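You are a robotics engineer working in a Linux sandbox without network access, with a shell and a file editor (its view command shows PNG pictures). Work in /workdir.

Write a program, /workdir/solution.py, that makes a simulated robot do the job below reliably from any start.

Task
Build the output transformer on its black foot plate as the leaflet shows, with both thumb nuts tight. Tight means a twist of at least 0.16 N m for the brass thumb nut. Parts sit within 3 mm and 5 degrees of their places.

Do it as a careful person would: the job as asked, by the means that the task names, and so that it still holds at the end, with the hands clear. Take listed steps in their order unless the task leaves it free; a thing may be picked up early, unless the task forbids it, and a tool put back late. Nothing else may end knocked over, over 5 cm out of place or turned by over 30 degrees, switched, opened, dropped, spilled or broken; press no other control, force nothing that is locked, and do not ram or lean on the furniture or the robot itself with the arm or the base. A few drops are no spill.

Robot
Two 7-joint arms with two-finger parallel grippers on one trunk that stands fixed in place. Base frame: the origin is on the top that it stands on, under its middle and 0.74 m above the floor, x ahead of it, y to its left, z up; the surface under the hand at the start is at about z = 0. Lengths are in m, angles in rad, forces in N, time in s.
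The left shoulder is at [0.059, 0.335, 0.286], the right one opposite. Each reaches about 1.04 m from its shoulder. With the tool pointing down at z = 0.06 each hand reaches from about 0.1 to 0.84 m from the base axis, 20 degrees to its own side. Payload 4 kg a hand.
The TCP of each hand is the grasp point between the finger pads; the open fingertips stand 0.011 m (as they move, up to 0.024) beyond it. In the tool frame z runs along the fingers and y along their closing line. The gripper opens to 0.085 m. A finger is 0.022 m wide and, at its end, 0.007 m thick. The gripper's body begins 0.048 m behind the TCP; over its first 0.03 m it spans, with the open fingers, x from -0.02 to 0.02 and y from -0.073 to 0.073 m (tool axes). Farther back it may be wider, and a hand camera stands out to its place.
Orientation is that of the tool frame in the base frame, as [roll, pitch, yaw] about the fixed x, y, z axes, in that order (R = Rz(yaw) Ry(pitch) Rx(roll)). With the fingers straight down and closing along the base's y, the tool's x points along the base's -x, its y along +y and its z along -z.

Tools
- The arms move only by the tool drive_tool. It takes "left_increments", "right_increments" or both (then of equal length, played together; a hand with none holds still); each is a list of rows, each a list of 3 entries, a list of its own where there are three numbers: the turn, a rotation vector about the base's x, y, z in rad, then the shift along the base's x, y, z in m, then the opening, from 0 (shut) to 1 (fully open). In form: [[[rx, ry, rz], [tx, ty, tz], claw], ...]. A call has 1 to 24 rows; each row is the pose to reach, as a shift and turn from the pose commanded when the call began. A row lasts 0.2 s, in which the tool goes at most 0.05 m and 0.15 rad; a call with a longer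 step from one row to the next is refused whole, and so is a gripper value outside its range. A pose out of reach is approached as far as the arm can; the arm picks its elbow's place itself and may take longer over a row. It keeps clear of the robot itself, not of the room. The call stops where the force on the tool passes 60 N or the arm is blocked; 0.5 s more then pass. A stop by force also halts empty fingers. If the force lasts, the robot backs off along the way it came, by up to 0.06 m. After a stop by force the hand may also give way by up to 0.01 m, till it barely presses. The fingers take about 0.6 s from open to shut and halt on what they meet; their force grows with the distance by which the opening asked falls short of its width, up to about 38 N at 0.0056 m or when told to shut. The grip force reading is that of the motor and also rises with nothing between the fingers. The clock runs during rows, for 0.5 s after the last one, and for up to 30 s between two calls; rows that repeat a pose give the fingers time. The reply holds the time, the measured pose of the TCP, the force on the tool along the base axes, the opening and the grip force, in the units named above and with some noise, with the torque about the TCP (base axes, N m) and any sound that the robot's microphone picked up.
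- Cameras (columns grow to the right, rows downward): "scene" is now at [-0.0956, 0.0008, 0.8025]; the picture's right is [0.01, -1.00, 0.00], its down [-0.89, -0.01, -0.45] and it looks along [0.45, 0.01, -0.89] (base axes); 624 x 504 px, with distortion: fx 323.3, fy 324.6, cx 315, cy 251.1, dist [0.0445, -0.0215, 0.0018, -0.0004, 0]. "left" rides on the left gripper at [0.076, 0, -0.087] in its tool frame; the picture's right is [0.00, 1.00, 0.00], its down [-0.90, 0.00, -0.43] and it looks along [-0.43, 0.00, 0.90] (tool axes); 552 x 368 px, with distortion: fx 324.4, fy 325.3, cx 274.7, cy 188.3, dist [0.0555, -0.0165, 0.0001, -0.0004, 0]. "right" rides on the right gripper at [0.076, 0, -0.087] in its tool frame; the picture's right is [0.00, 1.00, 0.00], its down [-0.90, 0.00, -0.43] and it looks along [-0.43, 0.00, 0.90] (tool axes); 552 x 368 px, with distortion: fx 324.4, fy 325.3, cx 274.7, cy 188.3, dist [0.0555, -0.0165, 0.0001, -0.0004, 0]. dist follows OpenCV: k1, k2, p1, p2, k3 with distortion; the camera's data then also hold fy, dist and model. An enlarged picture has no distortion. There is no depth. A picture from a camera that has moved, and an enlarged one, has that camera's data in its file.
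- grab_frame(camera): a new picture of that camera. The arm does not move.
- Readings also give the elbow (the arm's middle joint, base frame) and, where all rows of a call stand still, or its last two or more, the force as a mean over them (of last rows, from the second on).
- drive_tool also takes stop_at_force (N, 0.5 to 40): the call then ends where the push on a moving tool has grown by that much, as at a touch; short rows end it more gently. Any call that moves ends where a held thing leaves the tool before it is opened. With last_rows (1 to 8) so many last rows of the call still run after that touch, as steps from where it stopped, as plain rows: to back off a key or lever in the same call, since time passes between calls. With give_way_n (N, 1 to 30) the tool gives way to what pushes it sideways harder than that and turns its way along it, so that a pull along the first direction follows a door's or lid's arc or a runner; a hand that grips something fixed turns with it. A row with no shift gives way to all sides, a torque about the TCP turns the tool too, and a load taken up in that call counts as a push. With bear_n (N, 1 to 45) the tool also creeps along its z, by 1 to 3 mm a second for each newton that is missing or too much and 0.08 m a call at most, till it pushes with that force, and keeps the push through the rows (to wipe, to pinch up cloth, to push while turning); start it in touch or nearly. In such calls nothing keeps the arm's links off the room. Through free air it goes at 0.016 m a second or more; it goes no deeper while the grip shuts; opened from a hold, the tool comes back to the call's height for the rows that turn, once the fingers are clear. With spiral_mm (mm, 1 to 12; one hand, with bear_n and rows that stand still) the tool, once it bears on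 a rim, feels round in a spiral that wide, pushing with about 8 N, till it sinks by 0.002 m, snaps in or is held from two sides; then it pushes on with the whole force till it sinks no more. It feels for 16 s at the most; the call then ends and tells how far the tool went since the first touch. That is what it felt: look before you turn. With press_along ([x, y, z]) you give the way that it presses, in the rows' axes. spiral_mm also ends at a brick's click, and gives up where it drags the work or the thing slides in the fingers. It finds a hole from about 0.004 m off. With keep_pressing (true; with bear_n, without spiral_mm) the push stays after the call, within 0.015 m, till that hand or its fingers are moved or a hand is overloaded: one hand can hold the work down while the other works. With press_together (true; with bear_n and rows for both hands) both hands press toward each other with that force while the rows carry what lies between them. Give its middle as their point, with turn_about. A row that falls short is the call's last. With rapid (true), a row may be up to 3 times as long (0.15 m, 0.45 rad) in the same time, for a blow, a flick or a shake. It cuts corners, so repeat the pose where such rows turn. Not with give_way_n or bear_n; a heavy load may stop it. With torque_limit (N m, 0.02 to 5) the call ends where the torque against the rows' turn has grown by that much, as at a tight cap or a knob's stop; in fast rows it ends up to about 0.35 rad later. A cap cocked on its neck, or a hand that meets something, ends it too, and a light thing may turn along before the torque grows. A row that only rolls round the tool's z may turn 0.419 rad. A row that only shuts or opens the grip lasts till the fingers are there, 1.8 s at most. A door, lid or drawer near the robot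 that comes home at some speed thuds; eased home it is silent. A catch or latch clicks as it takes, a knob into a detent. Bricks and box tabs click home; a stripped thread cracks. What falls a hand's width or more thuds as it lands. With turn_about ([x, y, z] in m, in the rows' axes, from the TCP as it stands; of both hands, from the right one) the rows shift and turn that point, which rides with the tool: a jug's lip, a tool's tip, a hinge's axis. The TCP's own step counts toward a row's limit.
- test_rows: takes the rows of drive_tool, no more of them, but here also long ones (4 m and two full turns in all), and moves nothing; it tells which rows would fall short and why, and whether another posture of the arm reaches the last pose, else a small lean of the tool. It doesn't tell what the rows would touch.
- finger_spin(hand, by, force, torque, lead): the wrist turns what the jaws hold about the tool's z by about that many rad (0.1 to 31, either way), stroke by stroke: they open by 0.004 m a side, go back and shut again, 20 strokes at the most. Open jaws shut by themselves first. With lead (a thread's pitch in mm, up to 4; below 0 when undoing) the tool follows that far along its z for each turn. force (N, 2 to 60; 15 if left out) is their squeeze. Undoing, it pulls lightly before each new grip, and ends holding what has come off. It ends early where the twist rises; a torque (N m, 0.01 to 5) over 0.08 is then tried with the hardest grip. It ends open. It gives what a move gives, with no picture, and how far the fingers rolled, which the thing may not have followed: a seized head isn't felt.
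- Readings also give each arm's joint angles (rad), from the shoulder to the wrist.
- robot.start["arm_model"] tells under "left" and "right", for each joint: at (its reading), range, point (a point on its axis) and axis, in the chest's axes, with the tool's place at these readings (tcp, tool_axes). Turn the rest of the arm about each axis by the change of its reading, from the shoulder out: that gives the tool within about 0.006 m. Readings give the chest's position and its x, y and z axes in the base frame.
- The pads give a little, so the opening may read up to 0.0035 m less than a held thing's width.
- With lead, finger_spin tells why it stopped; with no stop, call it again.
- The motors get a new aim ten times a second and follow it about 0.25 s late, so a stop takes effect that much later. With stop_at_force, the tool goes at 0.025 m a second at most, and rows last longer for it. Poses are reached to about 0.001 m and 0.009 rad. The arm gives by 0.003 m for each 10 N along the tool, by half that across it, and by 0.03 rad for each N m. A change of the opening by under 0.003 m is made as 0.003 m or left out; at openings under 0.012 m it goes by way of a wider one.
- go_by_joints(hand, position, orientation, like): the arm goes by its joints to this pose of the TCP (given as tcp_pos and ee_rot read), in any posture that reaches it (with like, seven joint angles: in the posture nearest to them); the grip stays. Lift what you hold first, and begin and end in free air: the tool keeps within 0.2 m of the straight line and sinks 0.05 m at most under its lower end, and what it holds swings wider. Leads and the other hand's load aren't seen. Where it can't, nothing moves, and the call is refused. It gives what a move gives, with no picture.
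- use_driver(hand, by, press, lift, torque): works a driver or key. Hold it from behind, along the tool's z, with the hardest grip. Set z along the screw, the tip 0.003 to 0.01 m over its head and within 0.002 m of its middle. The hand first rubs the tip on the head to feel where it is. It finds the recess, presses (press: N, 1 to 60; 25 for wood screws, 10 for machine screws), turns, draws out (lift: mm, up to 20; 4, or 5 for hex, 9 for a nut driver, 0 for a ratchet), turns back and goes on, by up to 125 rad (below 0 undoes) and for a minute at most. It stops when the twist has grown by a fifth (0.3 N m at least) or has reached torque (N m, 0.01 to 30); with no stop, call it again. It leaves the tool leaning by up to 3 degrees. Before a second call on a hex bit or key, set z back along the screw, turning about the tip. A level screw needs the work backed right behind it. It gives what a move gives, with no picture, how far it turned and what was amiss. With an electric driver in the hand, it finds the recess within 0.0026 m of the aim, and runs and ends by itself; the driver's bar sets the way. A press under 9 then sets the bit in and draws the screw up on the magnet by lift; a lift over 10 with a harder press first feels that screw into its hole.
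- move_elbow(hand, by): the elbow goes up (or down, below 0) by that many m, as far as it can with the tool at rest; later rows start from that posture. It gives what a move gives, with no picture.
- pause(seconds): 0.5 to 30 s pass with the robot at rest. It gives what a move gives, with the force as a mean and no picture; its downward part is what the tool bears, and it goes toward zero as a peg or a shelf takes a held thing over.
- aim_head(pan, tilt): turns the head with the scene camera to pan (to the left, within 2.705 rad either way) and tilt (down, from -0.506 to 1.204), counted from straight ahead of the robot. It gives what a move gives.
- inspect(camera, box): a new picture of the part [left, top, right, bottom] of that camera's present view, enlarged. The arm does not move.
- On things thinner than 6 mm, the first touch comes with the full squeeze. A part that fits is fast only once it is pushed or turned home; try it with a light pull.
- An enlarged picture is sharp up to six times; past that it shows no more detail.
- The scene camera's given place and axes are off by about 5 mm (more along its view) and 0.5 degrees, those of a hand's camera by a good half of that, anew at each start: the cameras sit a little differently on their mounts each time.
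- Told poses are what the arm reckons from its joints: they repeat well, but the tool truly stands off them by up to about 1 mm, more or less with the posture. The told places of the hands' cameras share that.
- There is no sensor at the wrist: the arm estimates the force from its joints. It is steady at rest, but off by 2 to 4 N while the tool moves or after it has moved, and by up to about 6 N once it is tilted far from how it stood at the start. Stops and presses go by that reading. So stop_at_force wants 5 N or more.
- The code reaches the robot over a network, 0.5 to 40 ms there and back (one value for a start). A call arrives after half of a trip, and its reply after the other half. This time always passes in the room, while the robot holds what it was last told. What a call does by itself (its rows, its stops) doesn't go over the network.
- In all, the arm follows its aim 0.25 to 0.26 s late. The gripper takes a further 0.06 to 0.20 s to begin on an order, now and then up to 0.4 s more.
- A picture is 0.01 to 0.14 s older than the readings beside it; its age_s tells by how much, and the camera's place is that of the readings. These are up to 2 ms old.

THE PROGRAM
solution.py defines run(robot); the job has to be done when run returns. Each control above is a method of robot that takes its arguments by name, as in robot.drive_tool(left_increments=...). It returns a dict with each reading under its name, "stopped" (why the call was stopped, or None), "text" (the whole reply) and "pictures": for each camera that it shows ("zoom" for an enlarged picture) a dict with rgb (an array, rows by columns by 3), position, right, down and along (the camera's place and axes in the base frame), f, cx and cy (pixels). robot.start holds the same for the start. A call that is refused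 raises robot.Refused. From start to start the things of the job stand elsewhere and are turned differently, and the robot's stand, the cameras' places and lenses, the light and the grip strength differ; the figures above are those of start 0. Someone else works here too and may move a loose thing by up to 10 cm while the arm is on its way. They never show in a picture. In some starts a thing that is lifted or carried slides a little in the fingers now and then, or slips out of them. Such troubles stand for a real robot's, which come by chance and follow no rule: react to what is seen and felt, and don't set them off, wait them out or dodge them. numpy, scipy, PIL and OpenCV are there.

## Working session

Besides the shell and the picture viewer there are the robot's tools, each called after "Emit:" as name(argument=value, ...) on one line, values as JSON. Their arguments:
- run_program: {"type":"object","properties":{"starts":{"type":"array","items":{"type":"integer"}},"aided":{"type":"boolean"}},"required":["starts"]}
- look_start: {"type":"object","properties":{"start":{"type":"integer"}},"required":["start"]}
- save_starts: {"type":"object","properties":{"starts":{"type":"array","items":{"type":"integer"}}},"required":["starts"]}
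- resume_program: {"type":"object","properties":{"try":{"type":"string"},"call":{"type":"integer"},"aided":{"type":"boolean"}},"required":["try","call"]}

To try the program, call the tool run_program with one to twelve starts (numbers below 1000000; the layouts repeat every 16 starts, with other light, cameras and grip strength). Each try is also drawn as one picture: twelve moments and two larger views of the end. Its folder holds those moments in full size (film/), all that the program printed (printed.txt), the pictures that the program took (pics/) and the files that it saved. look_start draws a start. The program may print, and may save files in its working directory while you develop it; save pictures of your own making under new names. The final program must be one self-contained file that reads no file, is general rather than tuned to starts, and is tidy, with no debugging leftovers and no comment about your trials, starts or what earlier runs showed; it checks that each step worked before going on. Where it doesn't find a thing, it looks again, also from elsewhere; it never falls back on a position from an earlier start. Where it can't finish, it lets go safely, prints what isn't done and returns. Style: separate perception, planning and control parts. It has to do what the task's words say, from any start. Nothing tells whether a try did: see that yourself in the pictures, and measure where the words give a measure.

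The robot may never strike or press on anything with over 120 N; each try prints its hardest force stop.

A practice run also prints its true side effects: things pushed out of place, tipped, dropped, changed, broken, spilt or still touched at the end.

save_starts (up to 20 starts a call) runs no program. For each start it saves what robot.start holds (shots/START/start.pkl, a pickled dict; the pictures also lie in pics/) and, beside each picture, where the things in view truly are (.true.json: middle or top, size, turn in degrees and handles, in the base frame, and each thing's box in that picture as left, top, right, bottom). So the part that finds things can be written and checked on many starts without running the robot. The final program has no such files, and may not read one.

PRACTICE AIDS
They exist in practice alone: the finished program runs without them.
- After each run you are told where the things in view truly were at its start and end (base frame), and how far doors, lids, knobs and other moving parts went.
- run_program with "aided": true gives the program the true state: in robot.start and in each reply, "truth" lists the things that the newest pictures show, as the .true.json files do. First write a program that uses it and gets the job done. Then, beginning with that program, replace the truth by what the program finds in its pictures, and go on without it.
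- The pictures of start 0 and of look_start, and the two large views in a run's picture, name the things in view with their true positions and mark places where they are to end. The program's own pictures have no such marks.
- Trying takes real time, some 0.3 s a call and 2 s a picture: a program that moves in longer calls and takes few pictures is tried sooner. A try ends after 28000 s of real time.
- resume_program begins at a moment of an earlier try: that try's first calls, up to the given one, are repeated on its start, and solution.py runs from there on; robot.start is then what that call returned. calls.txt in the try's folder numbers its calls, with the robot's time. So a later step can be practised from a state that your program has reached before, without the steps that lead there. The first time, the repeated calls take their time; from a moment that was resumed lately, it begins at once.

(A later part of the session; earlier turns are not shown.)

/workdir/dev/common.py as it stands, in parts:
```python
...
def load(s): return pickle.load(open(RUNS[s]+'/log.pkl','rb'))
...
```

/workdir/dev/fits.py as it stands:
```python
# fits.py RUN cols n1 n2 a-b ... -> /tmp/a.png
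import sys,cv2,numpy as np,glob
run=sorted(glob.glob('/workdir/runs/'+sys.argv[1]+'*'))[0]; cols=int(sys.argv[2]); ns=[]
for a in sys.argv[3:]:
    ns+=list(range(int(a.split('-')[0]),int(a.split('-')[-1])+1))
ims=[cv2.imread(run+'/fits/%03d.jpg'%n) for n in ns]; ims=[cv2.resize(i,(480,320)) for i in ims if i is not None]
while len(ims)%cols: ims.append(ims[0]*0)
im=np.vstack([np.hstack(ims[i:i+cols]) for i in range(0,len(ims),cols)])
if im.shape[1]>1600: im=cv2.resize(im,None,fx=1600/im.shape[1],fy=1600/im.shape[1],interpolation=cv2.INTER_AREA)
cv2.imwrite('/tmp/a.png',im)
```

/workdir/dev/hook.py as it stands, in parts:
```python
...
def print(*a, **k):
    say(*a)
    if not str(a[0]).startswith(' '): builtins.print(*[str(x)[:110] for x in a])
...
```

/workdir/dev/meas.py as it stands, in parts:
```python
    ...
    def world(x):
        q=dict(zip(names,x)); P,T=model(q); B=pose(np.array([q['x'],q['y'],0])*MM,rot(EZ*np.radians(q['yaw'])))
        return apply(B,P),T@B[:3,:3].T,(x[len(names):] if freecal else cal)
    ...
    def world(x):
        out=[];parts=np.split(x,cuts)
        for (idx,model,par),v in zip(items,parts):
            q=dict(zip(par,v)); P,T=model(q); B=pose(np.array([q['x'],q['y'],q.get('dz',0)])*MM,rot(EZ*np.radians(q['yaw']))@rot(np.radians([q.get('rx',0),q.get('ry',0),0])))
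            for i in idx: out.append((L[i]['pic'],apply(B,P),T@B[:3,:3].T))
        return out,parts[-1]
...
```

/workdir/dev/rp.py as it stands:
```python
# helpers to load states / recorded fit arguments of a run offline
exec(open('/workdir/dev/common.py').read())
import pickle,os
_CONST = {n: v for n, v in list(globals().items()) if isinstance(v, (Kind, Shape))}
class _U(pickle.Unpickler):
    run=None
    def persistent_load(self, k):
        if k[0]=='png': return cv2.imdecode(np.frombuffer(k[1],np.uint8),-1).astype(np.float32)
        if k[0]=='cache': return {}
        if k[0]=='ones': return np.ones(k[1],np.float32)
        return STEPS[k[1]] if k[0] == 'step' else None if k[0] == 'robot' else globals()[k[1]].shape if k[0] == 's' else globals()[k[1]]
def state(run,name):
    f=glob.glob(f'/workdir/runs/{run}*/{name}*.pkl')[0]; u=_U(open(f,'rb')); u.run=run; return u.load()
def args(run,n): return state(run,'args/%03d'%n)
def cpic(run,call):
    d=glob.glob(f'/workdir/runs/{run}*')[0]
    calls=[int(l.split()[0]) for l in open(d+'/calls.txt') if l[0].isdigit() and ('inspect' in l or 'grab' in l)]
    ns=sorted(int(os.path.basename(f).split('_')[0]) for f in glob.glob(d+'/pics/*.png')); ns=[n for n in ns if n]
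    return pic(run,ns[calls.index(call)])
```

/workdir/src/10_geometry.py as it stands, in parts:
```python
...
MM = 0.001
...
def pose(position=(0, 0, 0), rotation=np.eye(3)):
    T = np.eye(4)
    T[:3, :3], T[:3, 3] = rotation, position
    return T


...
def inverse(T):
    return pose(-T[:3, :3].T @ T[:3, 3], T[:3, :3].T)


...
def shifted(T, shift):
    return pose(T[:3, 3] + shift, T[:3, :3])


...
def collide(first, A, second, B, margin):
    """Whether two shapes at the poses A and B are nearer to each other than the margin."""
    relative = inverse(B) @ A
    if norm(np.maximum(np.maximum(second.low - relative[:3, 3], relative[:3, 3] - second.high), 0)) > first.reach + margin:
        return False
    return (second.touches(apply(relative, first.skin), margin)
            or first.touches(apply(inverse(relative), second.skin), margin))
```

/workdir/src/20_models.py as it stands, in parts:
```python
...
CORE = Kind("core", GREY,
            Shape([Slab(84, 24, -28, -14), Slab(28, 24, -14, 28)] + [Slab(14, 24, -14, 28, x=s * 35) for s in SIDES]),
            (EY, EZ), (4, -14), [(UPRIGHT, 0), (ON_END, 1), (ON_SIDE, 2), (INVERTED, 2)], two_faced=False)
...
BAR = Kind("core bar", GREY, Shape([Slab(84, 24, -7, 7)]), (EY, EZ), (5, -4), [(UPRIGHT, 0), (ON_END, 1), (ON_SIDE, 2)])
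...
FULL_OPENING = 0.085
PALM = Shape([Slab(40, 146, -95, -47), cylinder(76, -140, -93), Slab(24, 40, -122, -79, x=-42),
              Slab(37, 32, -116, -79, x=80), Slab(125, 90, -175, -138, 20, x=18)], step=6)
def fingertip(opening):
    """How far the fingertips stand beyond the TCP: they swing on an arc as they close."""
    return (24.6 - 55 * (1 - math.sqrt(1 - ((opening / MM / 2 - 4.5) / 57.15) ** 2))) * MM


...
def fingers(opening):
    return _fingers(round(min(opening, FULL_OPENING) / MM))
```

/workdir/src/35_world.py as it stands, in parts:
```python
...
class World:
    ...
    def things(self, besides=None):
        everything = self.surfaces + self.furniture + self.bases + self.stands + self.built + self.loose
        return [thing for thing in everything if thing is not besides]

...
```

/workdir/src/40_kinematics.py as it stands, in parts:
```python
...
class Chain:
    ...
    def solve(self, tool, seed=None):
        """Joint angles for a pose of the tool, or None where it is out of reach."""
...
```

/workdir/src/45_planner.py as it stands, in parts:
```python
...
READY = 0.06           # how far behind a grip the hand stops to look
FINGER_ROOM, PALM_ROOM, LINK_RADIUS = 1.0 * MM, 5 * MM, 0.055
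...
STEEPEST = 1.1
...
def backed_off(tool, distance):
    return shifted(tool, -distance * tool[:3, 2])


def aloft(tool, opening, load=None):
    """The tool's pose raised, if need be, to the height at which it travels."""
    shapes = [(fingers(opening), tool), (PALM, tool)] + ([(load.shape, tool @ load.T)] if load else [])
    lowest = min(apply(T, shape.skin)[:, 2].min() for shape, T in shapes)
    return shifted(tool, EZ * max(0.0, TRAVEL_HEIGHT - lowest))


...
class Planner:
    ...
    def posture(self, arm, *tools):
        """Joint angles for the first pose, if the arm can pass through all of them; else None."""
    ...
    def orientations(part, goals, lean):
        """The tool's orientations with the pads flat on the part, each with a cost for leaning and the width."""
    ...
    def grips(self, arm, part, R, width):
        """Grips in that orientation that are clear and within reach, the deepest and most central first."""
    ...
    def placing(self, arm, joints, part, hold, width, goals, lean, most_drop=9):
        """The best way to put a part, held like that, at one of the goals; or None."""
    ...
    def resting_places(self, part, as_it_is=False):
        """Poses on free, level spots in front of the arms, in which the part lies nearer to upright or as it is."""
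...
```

View /tmp/a.png

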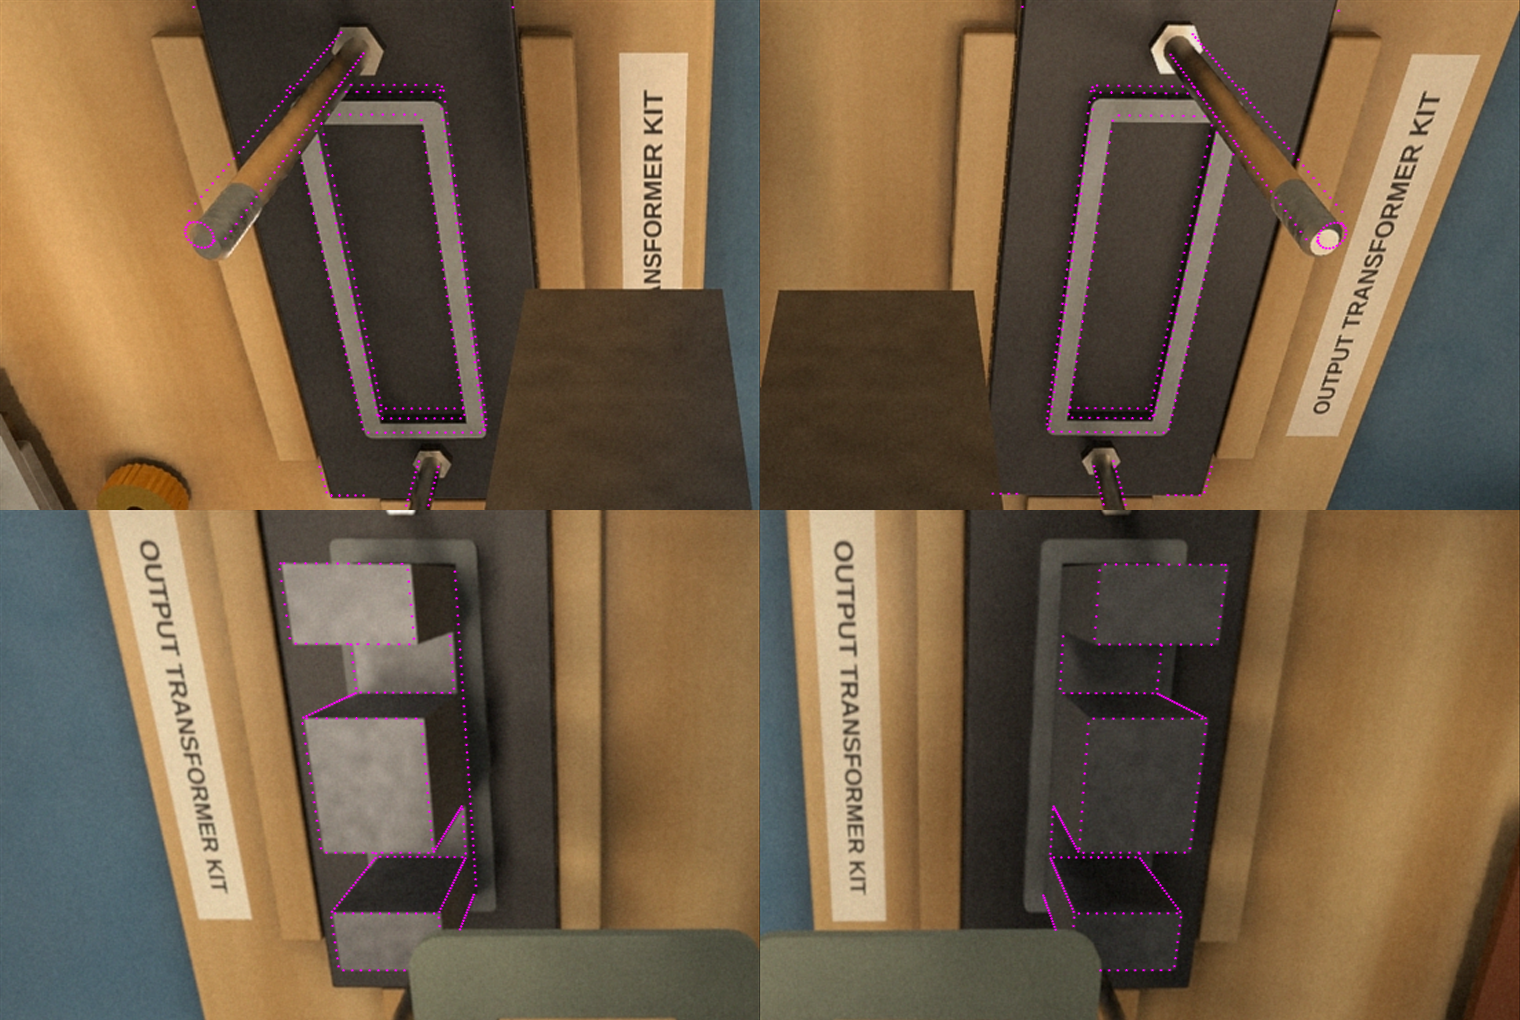

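```bash
cd /workdir && sed -n '72,125p' runs/020_start4/log.txt | cut -c1-175 | grep -v Setback: ; python dev/fits.py 020_start4 4 58 61 63 64 69 73-75 85-88
```

```text
 161.8    find_known #58 q0.92 at [300.12 194.55  41.32] moved [-0.15 -0.27 -0.81 -1.22  1.12  1.  ] 0.5s
 161.8    find_in_hand #60 q0.77 at [ 0.37  0.46 15.96] moved [ 0.01  0.3   0.1   1.35  0.48 -2.25] 0.1s
 164.7    find_in_hand #61 q0.75 at [ 0.07  0.09 15.45] moved [-0.31 -0.37 -0.51 -1.78 -0.49  1.49] 0.1s
 165.5    aim error [-0.29  0.45 -0.43  1.04  0.86  3.74]
 165.5    find_in_hand #62 q0.80 at [ 0.16  0.15 15.9 ] moved [ 0.09  0.06  0.45 -0.58 -0.55 -0.24] 0.1s
 166.3    aim error [-0.32  0.54  0.8   3.31  1.17  3.61]
 166.3    find_in_hand #63 q0.77 at [ 0.67  0.02 15.61] moved [ 0.55 -0.1  -0.07  0.33  1.97 -0.54] 0.1s
 167.1    aim error [-0.05 -0.68 -0.83 -6.33 -1.06 -5.55]
 168.8      [109] drive_tool r {'stop_at_force': 7} [300.5 194.4  80.7] F [-0.2, -0.4, 0.6] w 0.0481 q3 -0.02 
 171.3      [110] drive_tool r {'stop_at_force': 7} [300.5 194.5  45.7] F [-0.5, 0.4, 3.7] w 0.0481 q3 -0.03 
 171.3 !! SETBACK the washer doesn't go home
 174.4 STEP 1 washer 111
 176.9    find_known #64 q0.87 at [300.25 193.73  42.41] moved [-0.02 -1.09  0.28  0.22  0.9  -3.79] 0.4s
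 176.9    find_in_hand #66 q0.74 at [ 0.17 -0.07 16.35] moved [-0.13 -0.15  0.69  2.28 -2.16  1.25] 0.0s
 179.6    find_in_hand #67 q0.77 at [ 0.11 -0.13 16.07] moved [-0.06 -0.07 -0.28 -1.53  1.39 -3.13] 0.1s
 180.4    aim error [ 0.27 -0.09 -0.12  2.82  0.04  5.77]
 180.4    find_in_hand #68 q0.82 at [ 0.44  0.22 15.69] moved [ 0.33  0.35 -0.38 -1.74 -0.16 -0.05] 0.1s
 181.2    aim error [ 0.19  0.14 -0.21  2.89  0.92 -3.26]
 181.2    find_in_hand #69 q0.81 at [ 0.63  0.15 15.82] moved [ 0.35  0.11 -0.06 -1.15 -0.36  0.32] 0.1s
 182.1    aim error [ 0.16 -0.07  0.77  3.01  1.31 -3.16]
 183.8      [125] drive_tool r {'stop_at_force': 7} [300.4 193.5  80.5] F [-2.2, 0.7, 0.9] w 0.0481 q3 -0.04 
 186.1      [126] drive_tool r {'stop_at_force': 12} [300.6 193.7  45.8] F [0.1, 1.0, 1.6] w 0.0481 q3 -0.04 
 192.9    refine #70 q0.78 at [300.21 193.91  29.89] moved [-0.04  0.2   0.38  4.36 -9.79  1.36] 0.1s
 192.9    seated washer 0.78 [-0.04  0.2   0.38  4.36 -9.79  1.36]
 192.9 STEP 2 red coil 134
 192.9    plan red coil 1 ('right', 'cost 0.62', 'tilt 0', 'yaw 152', 'open 60', array([-0. , -0. , 17.3])) 0.5s
 197.9    follow #72 q0.84 m1.11 at [266.03 342.99  14.16] moved [ 0.56 -0.23 -0.42  0.48  0.8   3.91] 0.2s
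 197.9    plan red coil 1 ('right', 'cost 0.54', 'tilt 0', 'yaw 152', 'open 60', array([ 0. ,  0. , 17.3])) 0.5s
 200.1    follow #73 q0.79 m1.06 at [265.69 342.69  13.41] moved [-0.33 -0.3  -0.75 -0.13 -0.02 -0.7 ] 0.3s
 200.1    follow #74 q0.82 m1.10 at [265.9  342.83  13.63] moved [ 0.21  0.14  0.21  0.25 -0.15  0.38] 0.3s
 203.7      [141] drive_tool r {'stop_at_force': 9} [265.9 342.8  30.9] F [-1.0, 0.5, 0.8] w 0.0603 q3 -0.06 
 207.1 !! SETBACK the jaws didn't close on the red coil
 209.2 STEP 2 red coil 145
 209.2    plan red coil 1 ('left', 'cost 1.71', 'tilt 15', 'yaw 38', 'open 60', array([ 0. , -0. , 20.3])) 0.1s
 223.8    follow #75 q0.78 m1.04 at [149.48 485.21   5.15] moved [-0.52  1.38  0.24 -0.99  0.3   1.63] 0.2s
 223.8    plan red coil 1 ('left', 'cost 1.55', 'tilt 15', 'yaw 38', 'open 60', array([ 0. ,  0. , 20.3])) 0.1s
 225.5    follow #76 q0.84 m1.12 at [149.17 484.54   4.93] moved [-0.3  -0.68 -0.22 -0.15  1.18 -1.38] 0.2s
 225.5    follow #77 q0.79 m1.06 at [149.29 484.81   4.9 ] moved [ 0.12  0.27 -0.03 -0.37 -0.3   0.4 ] 0.5s
 228.8      [155] drive_tool l {'stop_at_force': 9} [152.8 488.2  24.5] F [2.6, 1.3, 0.9] w 0.0603 q3 0.04 
 232.8    find_in_hand #78 q0.87 at [ 0.84 -0.67 20.3 ] moved [ 0.61 -0.67 -0.02  0.59  2.71 -2.77] 0.1s
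 240.3    find_known #79 q0.90 at [300.48 194.35  42.77] moved [ 0.2  -0.47  0.64  1.43 -1.43  3.03] 0.5s
 240.3    find_in_hand #81 q0.86 at [ 0.61  0.47 19.86] moved [-0.23  1.14 -0.44  2.77  1.12 -0.08] 0.1s
 242.8    find_in_hand #82 q0.82 at [ 0.07 -0.04 20.17] moved [-0.53 -0.51  0.31 -2.33 -1.05 -1.36] 0.1s
 243.7    aim error [ 0.56  0.09 -0.43 -2.66 -5.44 -5.75]
 243.7    find_in_hand #83 q0.83 at [ 0.27 -0.17 20.14] moved [ 0.19 -0.13 -0.03 -0.08  0.31  0.15] 0.1s
 244.6    aim error [-0.54  0.43  0.11  4.46  4.37  1.92]
 244.6    find_in_hand #84 q0.81 at [ 0.14 -0.06 20.28] moved [-0.03  0.04  0.12  0.43 -0.37  1.29] 0.1s
 245.4    aim error [ 0.28 -0.59 -0.25  4.34  4.4   2.37]
 247.1      [174] drive_tool l {'stop_at_force': 7} [300.7 189.1  90.1] F [0.2, -0.1, -0.5] w 0.0481 q3 0.03 
 249.4      [175] drive_tool l {'stop_at_force': 7} [300.9 189.3  55.9] F [0.7, -0.5, 1.0] w 0.0481 q3 0.04 
 256.9    refine #85 q0.58 at [300.54 192.24  39.54] moved [  0.05  -2.11   2.87 -26.52   6.65  -0.8 ] 0.1s
 256.9    seated red coil 0.58 [  0.05  -2.11   2.87 -26.52   6.65  -0.8 ]
```

View /tmp/a.png

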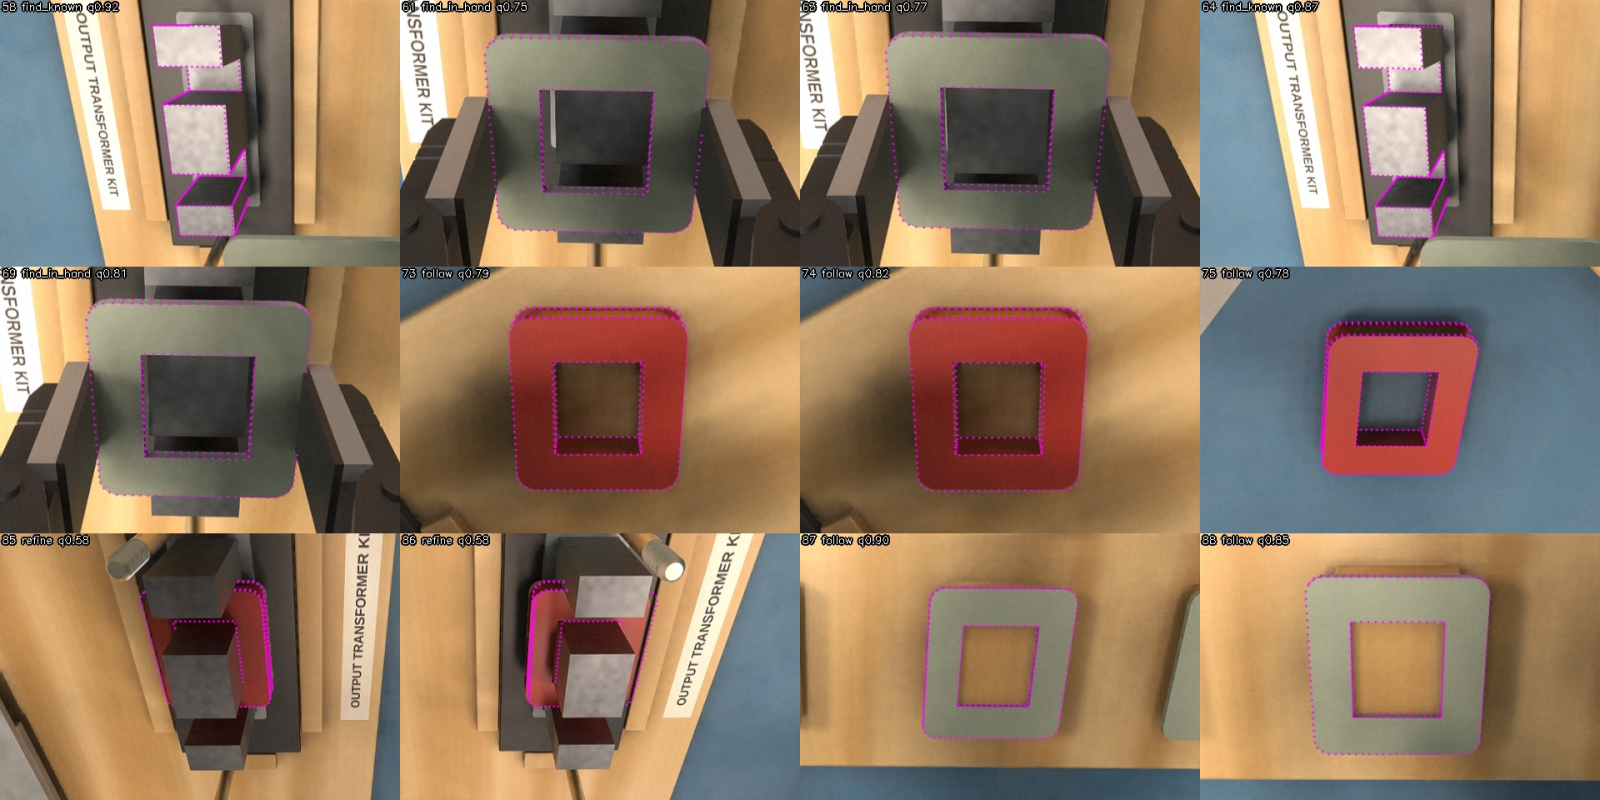

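```bash
cd /workdir && cat >> dev/rp.py <<'E'
def names(w):
    n={id(w.table):'table',id(w.board):'board',id(w.mast):'mast',id(w.clutter):'clutter',id(w.foot):'foot'}
    return lambda t: n.get(id(t)) or (t.kind.name if hasattr(t,'kind') else 'base' if t in w.bases else 'leaflet' if t in w.leaflets else 'stand' if t in w.stands else 'wall')
def hits(pl,tool,opening,part):
    nm=names(pl.world)
    return sorted({nm(t)+':'+l for t in pl.world.things(part) for l,s,r in (('f',fingers(opening),FINGER_ROOM),('p',PALM,PALM_ROOM)) if collide(s,tool,t.shape,t.T,r+t.margin)})
def why(b,part,goals,lean):
    pl=b.planner; kind=part.kind; c=collections.Counter()
    for cost,R,width in sorted(pl.orientations(part,goals,lean),key=lambda i:i[0]):
        out=[]
        for arm in pl.arms:
            mid=pose(part.T[:3,3]-R[:,2]*(fingertip(width)-kind.depths[0]),R); ready=backed_off(mid,READY)
            if pl.posture(arm,aloft(ready,FULL_OPENING),ready,mid) is None: out.append('reach' if arm.chain.solve(mid) is None else 'links'); continue
            g=list(itertools.islice(pl.grips(arm,part,R,width),1))
            if g: out.append('GRIP place=%s'%(pl.placing(arm,g[0][1],part,inverse(g[0][0].tool)@part.T,width,goals,lean,6) is not None))
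            else: out.append(hits(pl,shifted(mid,R[:,2]*(kind.depths[-1]-kind.depths[0])),width+5*MM,part)+['rdy']+hits(pl,ready,width,part))
        print('%.2f w%.0f z'%(cost,width*1e3),R[:,2],'x',R[:,0],out)
E
cat > /tmp/t.py <<'E'
exec(open('/workdir/dev/rp.py').read())
for run,st,kind in (('020_start4','state_7_350',BAR),('020_start10','state_7_328',BAR),('020_start7','state_0_50',CORE)):
    b=state(run,st); part=[p for p in b.world.loose if p.kind is kind][0]; print(run,part.T[:3,3]*1e3,part.T[:3,0],part.T[:3,2],b.world.board.T[:3,3]*1e3)
    why(b,part,b.planner.resting_places(part),STEEPEST if kind is CORE else 0.45)
E
python /tmp/t.py | cut -c1-200; python - <<'E'
import cv2,numpy as np,glob
ims=[cv2.imread(f) for f in ['/workdir/runs/020_start4/fits/141.jpg','/workdir/runs/020_start10/fits/134.jpg','/workdir/runs/020_start10/fits/135.jpg','/workdir/runs/020_start10/fits/002.jpg']]
cv2.imwrite('/tmp/a.png',np.hstack([cv2.resize(i,(400,300)) for i in ims]))
E
```

```text
020_start4 [469.8  524.24   5.23] [ 0.99  0.1  -0.  ] [0. 0. 1.] [359.94 194.76  -0.63]
0.00 w24 z [-0. -0. -1.] x [ 0.99  0.1  -0.  ] [['rdy'], 'reach']
0.00 w24 z [-0. -0. -1.] x [-0.99 -0.1   0.  ] [['rdy'], 'reach']
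0.31 w24 z [ 0.13  0.01 -0.99] x [0.99 0.1  0.13] [['board:f', 'rdy'], 'reach']
0.31 w24 z [ 0.13  0.01 -0.99] x [-0.99 -0.1  -0.13] [['board:f', 'rdy'], 'reach']
0.31 w24 z [-0.13 -0.02 -0.99] x [-0.99 -0.1   0.13] [['board:f', 'rdy'], 'reach']
0.31 w24 z [-0.13 -0.02 -0.99] x [ 0.99  0.1  -0.13] [['board:f', 'leaflet:p', 'rdy'], 'reach']
0.73 w24 z [ 0.26  0.02 -0.97] x [0.96 0.1  0.26] [['board:f', 'clutter:p', 'rdy'], 'reach']
0.73 w24 z [ 0.26  0.02 -0.97] x [-0.96 -0.1  -0.26] [['board:f', 'clutter:p', 'rdy'], 'reach']
0.73 w24 z [-0.26 -0.03 -0.97] x [-0.96 -0.1   0.26] [['board:f', 'clutter:p', 'leaflet:f', 'leaflet:p', 'rdy'], 'reach']
0.73 w24 z [-0.26 -0.03 -0.97] x [ 0.96  0.1  -0.26] [['board:f', 'clutter:p', 'leaflet:f', 'leaflet:p', 'rdy', 'leaflet:p'], 'reach']
1.25 w24 z [ 0.38  0.04 -0.92] x [0.92 0.09 0.38] [['board:f', 'clutter:p', 'rdy'], 'reach']
1.25 w24 z [ 0.38  0.04 -0.92] x [-0.92 -0.09 -0.38] [['board:f', 'clutter:p', 'rdy'], 'reach']
1.25 w24 z [-0.38 -0.04 -0.92] x [-0.92 -0.09  0.38] [['board:f', 'clutter:p', 'leaflet:f', 'leaflet:p', 'rdy', 'leaflet:f', 'leaflet:p'], 'reach']
1.25 w24 z [-0.38 -0.04 -0.92] x [ 0.92  0.09 -0.38] [['board:f', 'clutter:p', 'leaflet:f', 'leaflet:p', 'rdy', 'leaflet:f', 'leaflet:p'], 'reach']
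020_start10 [367.75 554.67   7.03] [0.87 0.49 0.  ] [-0.  0.  1.] [309.77 194.09   0.31]
0.00 w24 z [ 0. -0. -1.] x [0.87 0.49 0.  ] [['clutter:f', 'rdy', 'clutter:f'], 'reach']
0.00 w24 z [ 0. -0. -1.] x [-0.87 -0.49 -0.  ] ['reach', 'reach']
0.31 w24 z [-0.11 -0.06 -0.99] x [ 0.87  0.48 -0.13] [['clutter:f', 'leaflet:p', 'rdy', 'clutter:f'], 'reach']
0.31 w24 z [-0.11 -0.06 -0.99] x [-0.87 -0.48  0.13] ['reach', 'reach']
0.31 w24 z [ 0.12  0.06 -0.99] x [-0.87 -0.48 -0.13] ['links', 'reach']
0.31 w24 z [ 0.12  0.06 -0.99] x [0.87 0.48 0.13] [['clutter:f', 'rdy'], 'reach']
0.73 w24 z [-0.22 -0.13 -0.97] x [ 0.84  0.47 -0.26] [['clutter:f', 'clutter:p', 'leaflet:p', 'rdy', 'clutter:f', 'leaflet:p'], 'reach']
0.73 w24 z [-0.22 -0.13 -0.97] x [-0.84 -0.47  0.26] ['reach', 'reach']
0.73 w24 z [ 0.23  0.13 -0.97] x [-0.84 -0.47 -0.26] ['links', 'reach']
0.73 w24 z [ 0.23  0.13 -0.97] x [0.84 0.47 0.26] [['clutter:f', 'clutter:p', 'rdy'], 'reach']
1.25 w24 z [-0.33 -0.19 -0.92] x [ 0.81  0.45 -0.38] [['clutter:f', 'clutter:p', 'leaflet:p', 'rdy', 'clutter:f', 'leaflet:p'], 'reach']
1.25 w24 z [-0.33 -0.19 -0.92] x [-0.81 -0.45  0.38] ['reach', 'reach']
1.25 w24 z [ 0.34  0.19 -0.92] x [-0.81 -0.45 -0.38] ['reach', 'reach']
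1.25 w24 z [ 0.34  0.19 -0.92] x [0.81 0.45 0.38] ['links', 'reach']
020_start7 [131.72  69.08  12.58] [ 0.04 -1.   -0.  ] [-1.   -0.04  0.  ] [309.98 145.75  -0.03]
3.10 w56 z [ 0.03 -0.86 -0.5 ] x [-0.02  0.5  -0.86] ['reach', 'reach']
3.10 w56 z [ 0.03 -0.86 -0.5 ] x [ 0.02 -0.5   0.86] ['reach', 'reach']
3.11 w56 z [-0.03  0.87 -0.5 ] x [ 0.02 -0.5  -0.87] ['links', 'reach']
3.11 w56 z [-0.03  0.87 -0.5 ] x [-0.02  0.5   0.87] ['reach', 'reach']
3.20 w56 z [ 0.03 -0.79 -0.61] x [ 0.03 -0.61  0.79] ['reach', 'reach']
3.20 w56 z [ 0.03 -0.79 -0.61] x [-0.03  0.61 -0.79] ['reach', 'links']
3.22 w56 z [-0.03  0.79 -0.61] x [-0.02  0.61  0.79] ['reach', 'reach']
3.22 w56 z [-0.03  0.79 -0.61] x [ 0.02 -0.61 -0.79] ['links', 'reach']
3.42 w56 z [ 0.02 -0.71 -0.71] x [ 0.03 -0.71  0.71] ['reach', 'reach']
3.42 w56 z [ 0.02 -0.71 -0.71] x [-0.03  0.71 -0.71] ['reach', 'links']
3.43 w56 z [-0.03  0.71 -0.71] x [-0.02  0.71  0.71] ['reach', 'reach']
3.43 w56 z [-0.03  0.71 -0.71] x [ 0.02 -0.71 -0.71] [['mast:f', 'mast:p', 'rdy', 'mast:f', 'mast:p'], 'reach']
3.73 w56 z [ 0.02 -0.61 -0.79] x [ 0.03 -0.79  0.61] ['reach', 'reach']
3.73 w56 z [ 0.02 -0.61 -0.79] x [-0.03  0.79 -0.61] ['reach', 'links']
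3.74 w56 z [-0.03  0.61 -0.79] x [-0.03  0.79  0.61] ['reach', 'reach']
3.74 w56 z [-0.03  0.61 -0.79] x [ 0.03 -0.79 -0.61] [['mast:f', 'mast:p', 'rdy', 'mast:f', 'mast:p'], 'reach']
4.15 w56 z [ 0.02 -0.5  -0.87] x [ 0.03 -0.87  0.5 ] ['reach', 'reach']
4.15 w56 z [ 0.02 -0.5  -0.87] x [-0.03  0.87 -0.5 ] ['reach', 'links']
4.15 w56 z [-0.02  0.5  -0.86] x [-0.03  0.86  0.5 ] ['reach', 'reach']
4.15 w56 z [-0.02  0.5  -0.86] x [ 0.03 -0.86 -0.5 ] [['mast:f', 'mast:p', 'rdy', 'mast:f', 'mast:p'], 'reach']
```

View /tmp/a.png

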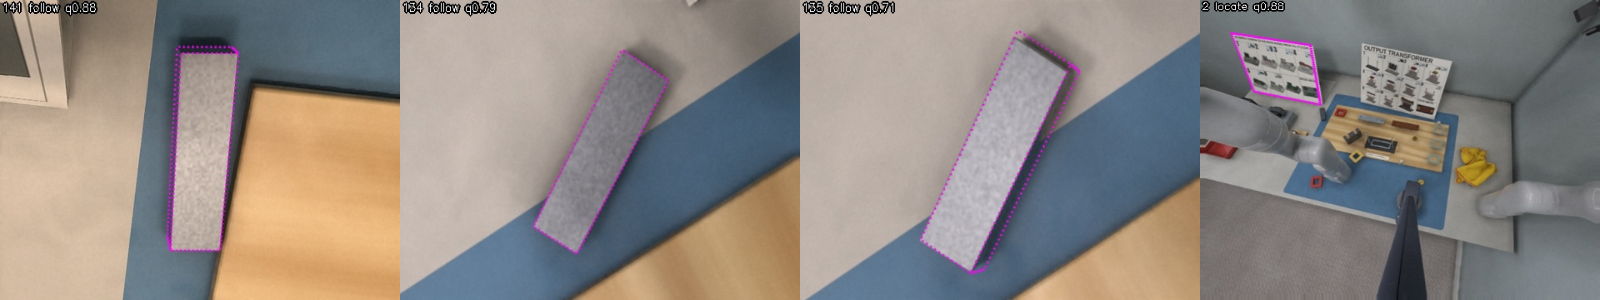

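```bash
cd /workdir && cat > /tmp/t.py <<'E'
import json,glob,numpy as np,collections
job=('brass thumb','brown term','ceramic','core bar','insulating','red coil','yellow coil','steel clamp','three-leg')
acc=collections.defaultdict(list); loose=[]
for s in range(16):
    ts=[]
    for f in glob.glob(f'shots/{s}/pics/*.true.json')+glob.glob(f'shots/{s}/*.true.json'):
        j=json.load(open(f)); ts+=j if isinstance(j,list) else j['things']
    if not ts: continue
    b=[t for t in ts if t['name']=='transformer kit board']
    w=[t for t in ts if t['name']=='brown terminal board']
    c=np.array(b[0]['centre'][:2]) if b else np.array(w[0]['centre'][:2])+[-0.075,0.09]
    seen=set()
    for t in ts:
        key=(t['name'],tuple(t['centre']))
        if key in seen: continue
        seen.add(key); p=np.array(t['centre'])-[*c,0]
        if not t['name'].startswith(job): acc[t['name']].append((s,(p*1e3).round().astype(int).tolist(),(np.array(t['size'])*1e3).round().astype(int).tolist(),t['yaw']))
        elif abs(p[1])>0.31: loose.append((s,t['name'][:10],(p*1e3).round().astype(int).tolist()))
for k,v in acc.items():
    P=np.array([x[1] for x in v]); print(k,len(v),P.min(0),P.max(0),v[0][2],sorted({x[3] for x in v})[:4])
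print(loose)
E
python /tmp/t.py; python - <<'E'
import cv2,numpy as np,glob
ims=[]
for r in ('019_start2','020_start10','020_start4'):
    f=sorted(glob.glob(f'/workdir/runs/{r}/film/*'))[-1]; print(f)
for s in (2,5,9,13):
    im=cv2.imread(f'/workdir/shots/{s}/pics/000_scene.png'); ims.append(cv2.resize(im[20:320,0:330],None,fx=2.2,fy=2.2,interpolation=cv2.INTER_CUBIC))
cv2.imwrite('/tmp/a.png',np.vstack([np.hstack(ims[:2]),np.hstack(ims[2:])]))
E
```

```text
/workdir/runs/019_start2/film/11_1136s.png
/workdir/runs/020_start10/film/11_537s.png
/workdir/runs/020_start4/film/11_503s.pngTraceback (most recent call last):
  File "/tmp/t.py", line 17, in <module>
    if not t['name'].startswith(job): acc[t['name']].append((s,(p*1e3).round().astype(int).tolist(),(np.array(t['size'])*1e3).round().astype(int).tolist(),t['yaw']))
                                                                                                              ~^^^^^^^^
KeyError: 'size'
```

View /tmp/a.png

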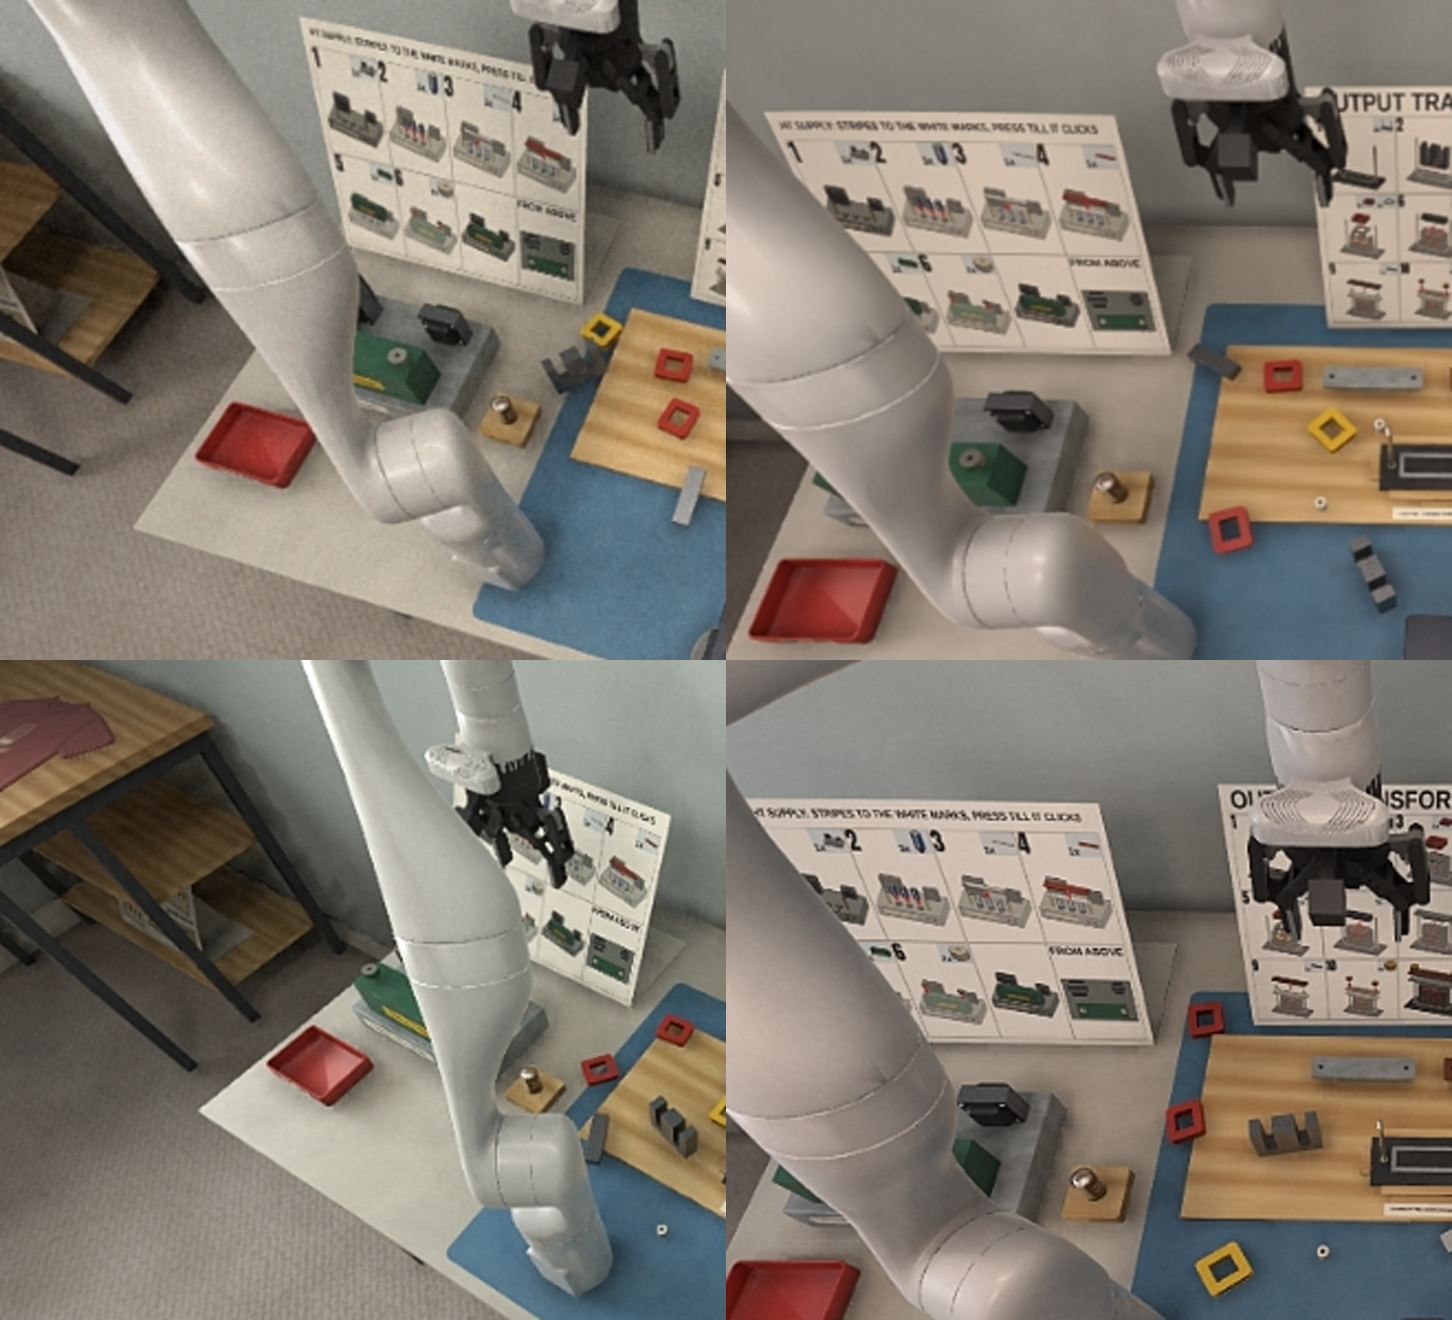

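```bash
cd /workdir && wc -l src/*.py
```

```text
   256 src/10_geometry.py
   166 src/20_models.py
   320 src/30_vision.py
   209 src/35_world.py
   109 src/37_survey.py
    66 src/40_kinematics.py
   228 src/45_planner.py
   121 src/50_arm.py
   202 src/55_pilot.py
   421 src/60_builder.py
  2098 total
```

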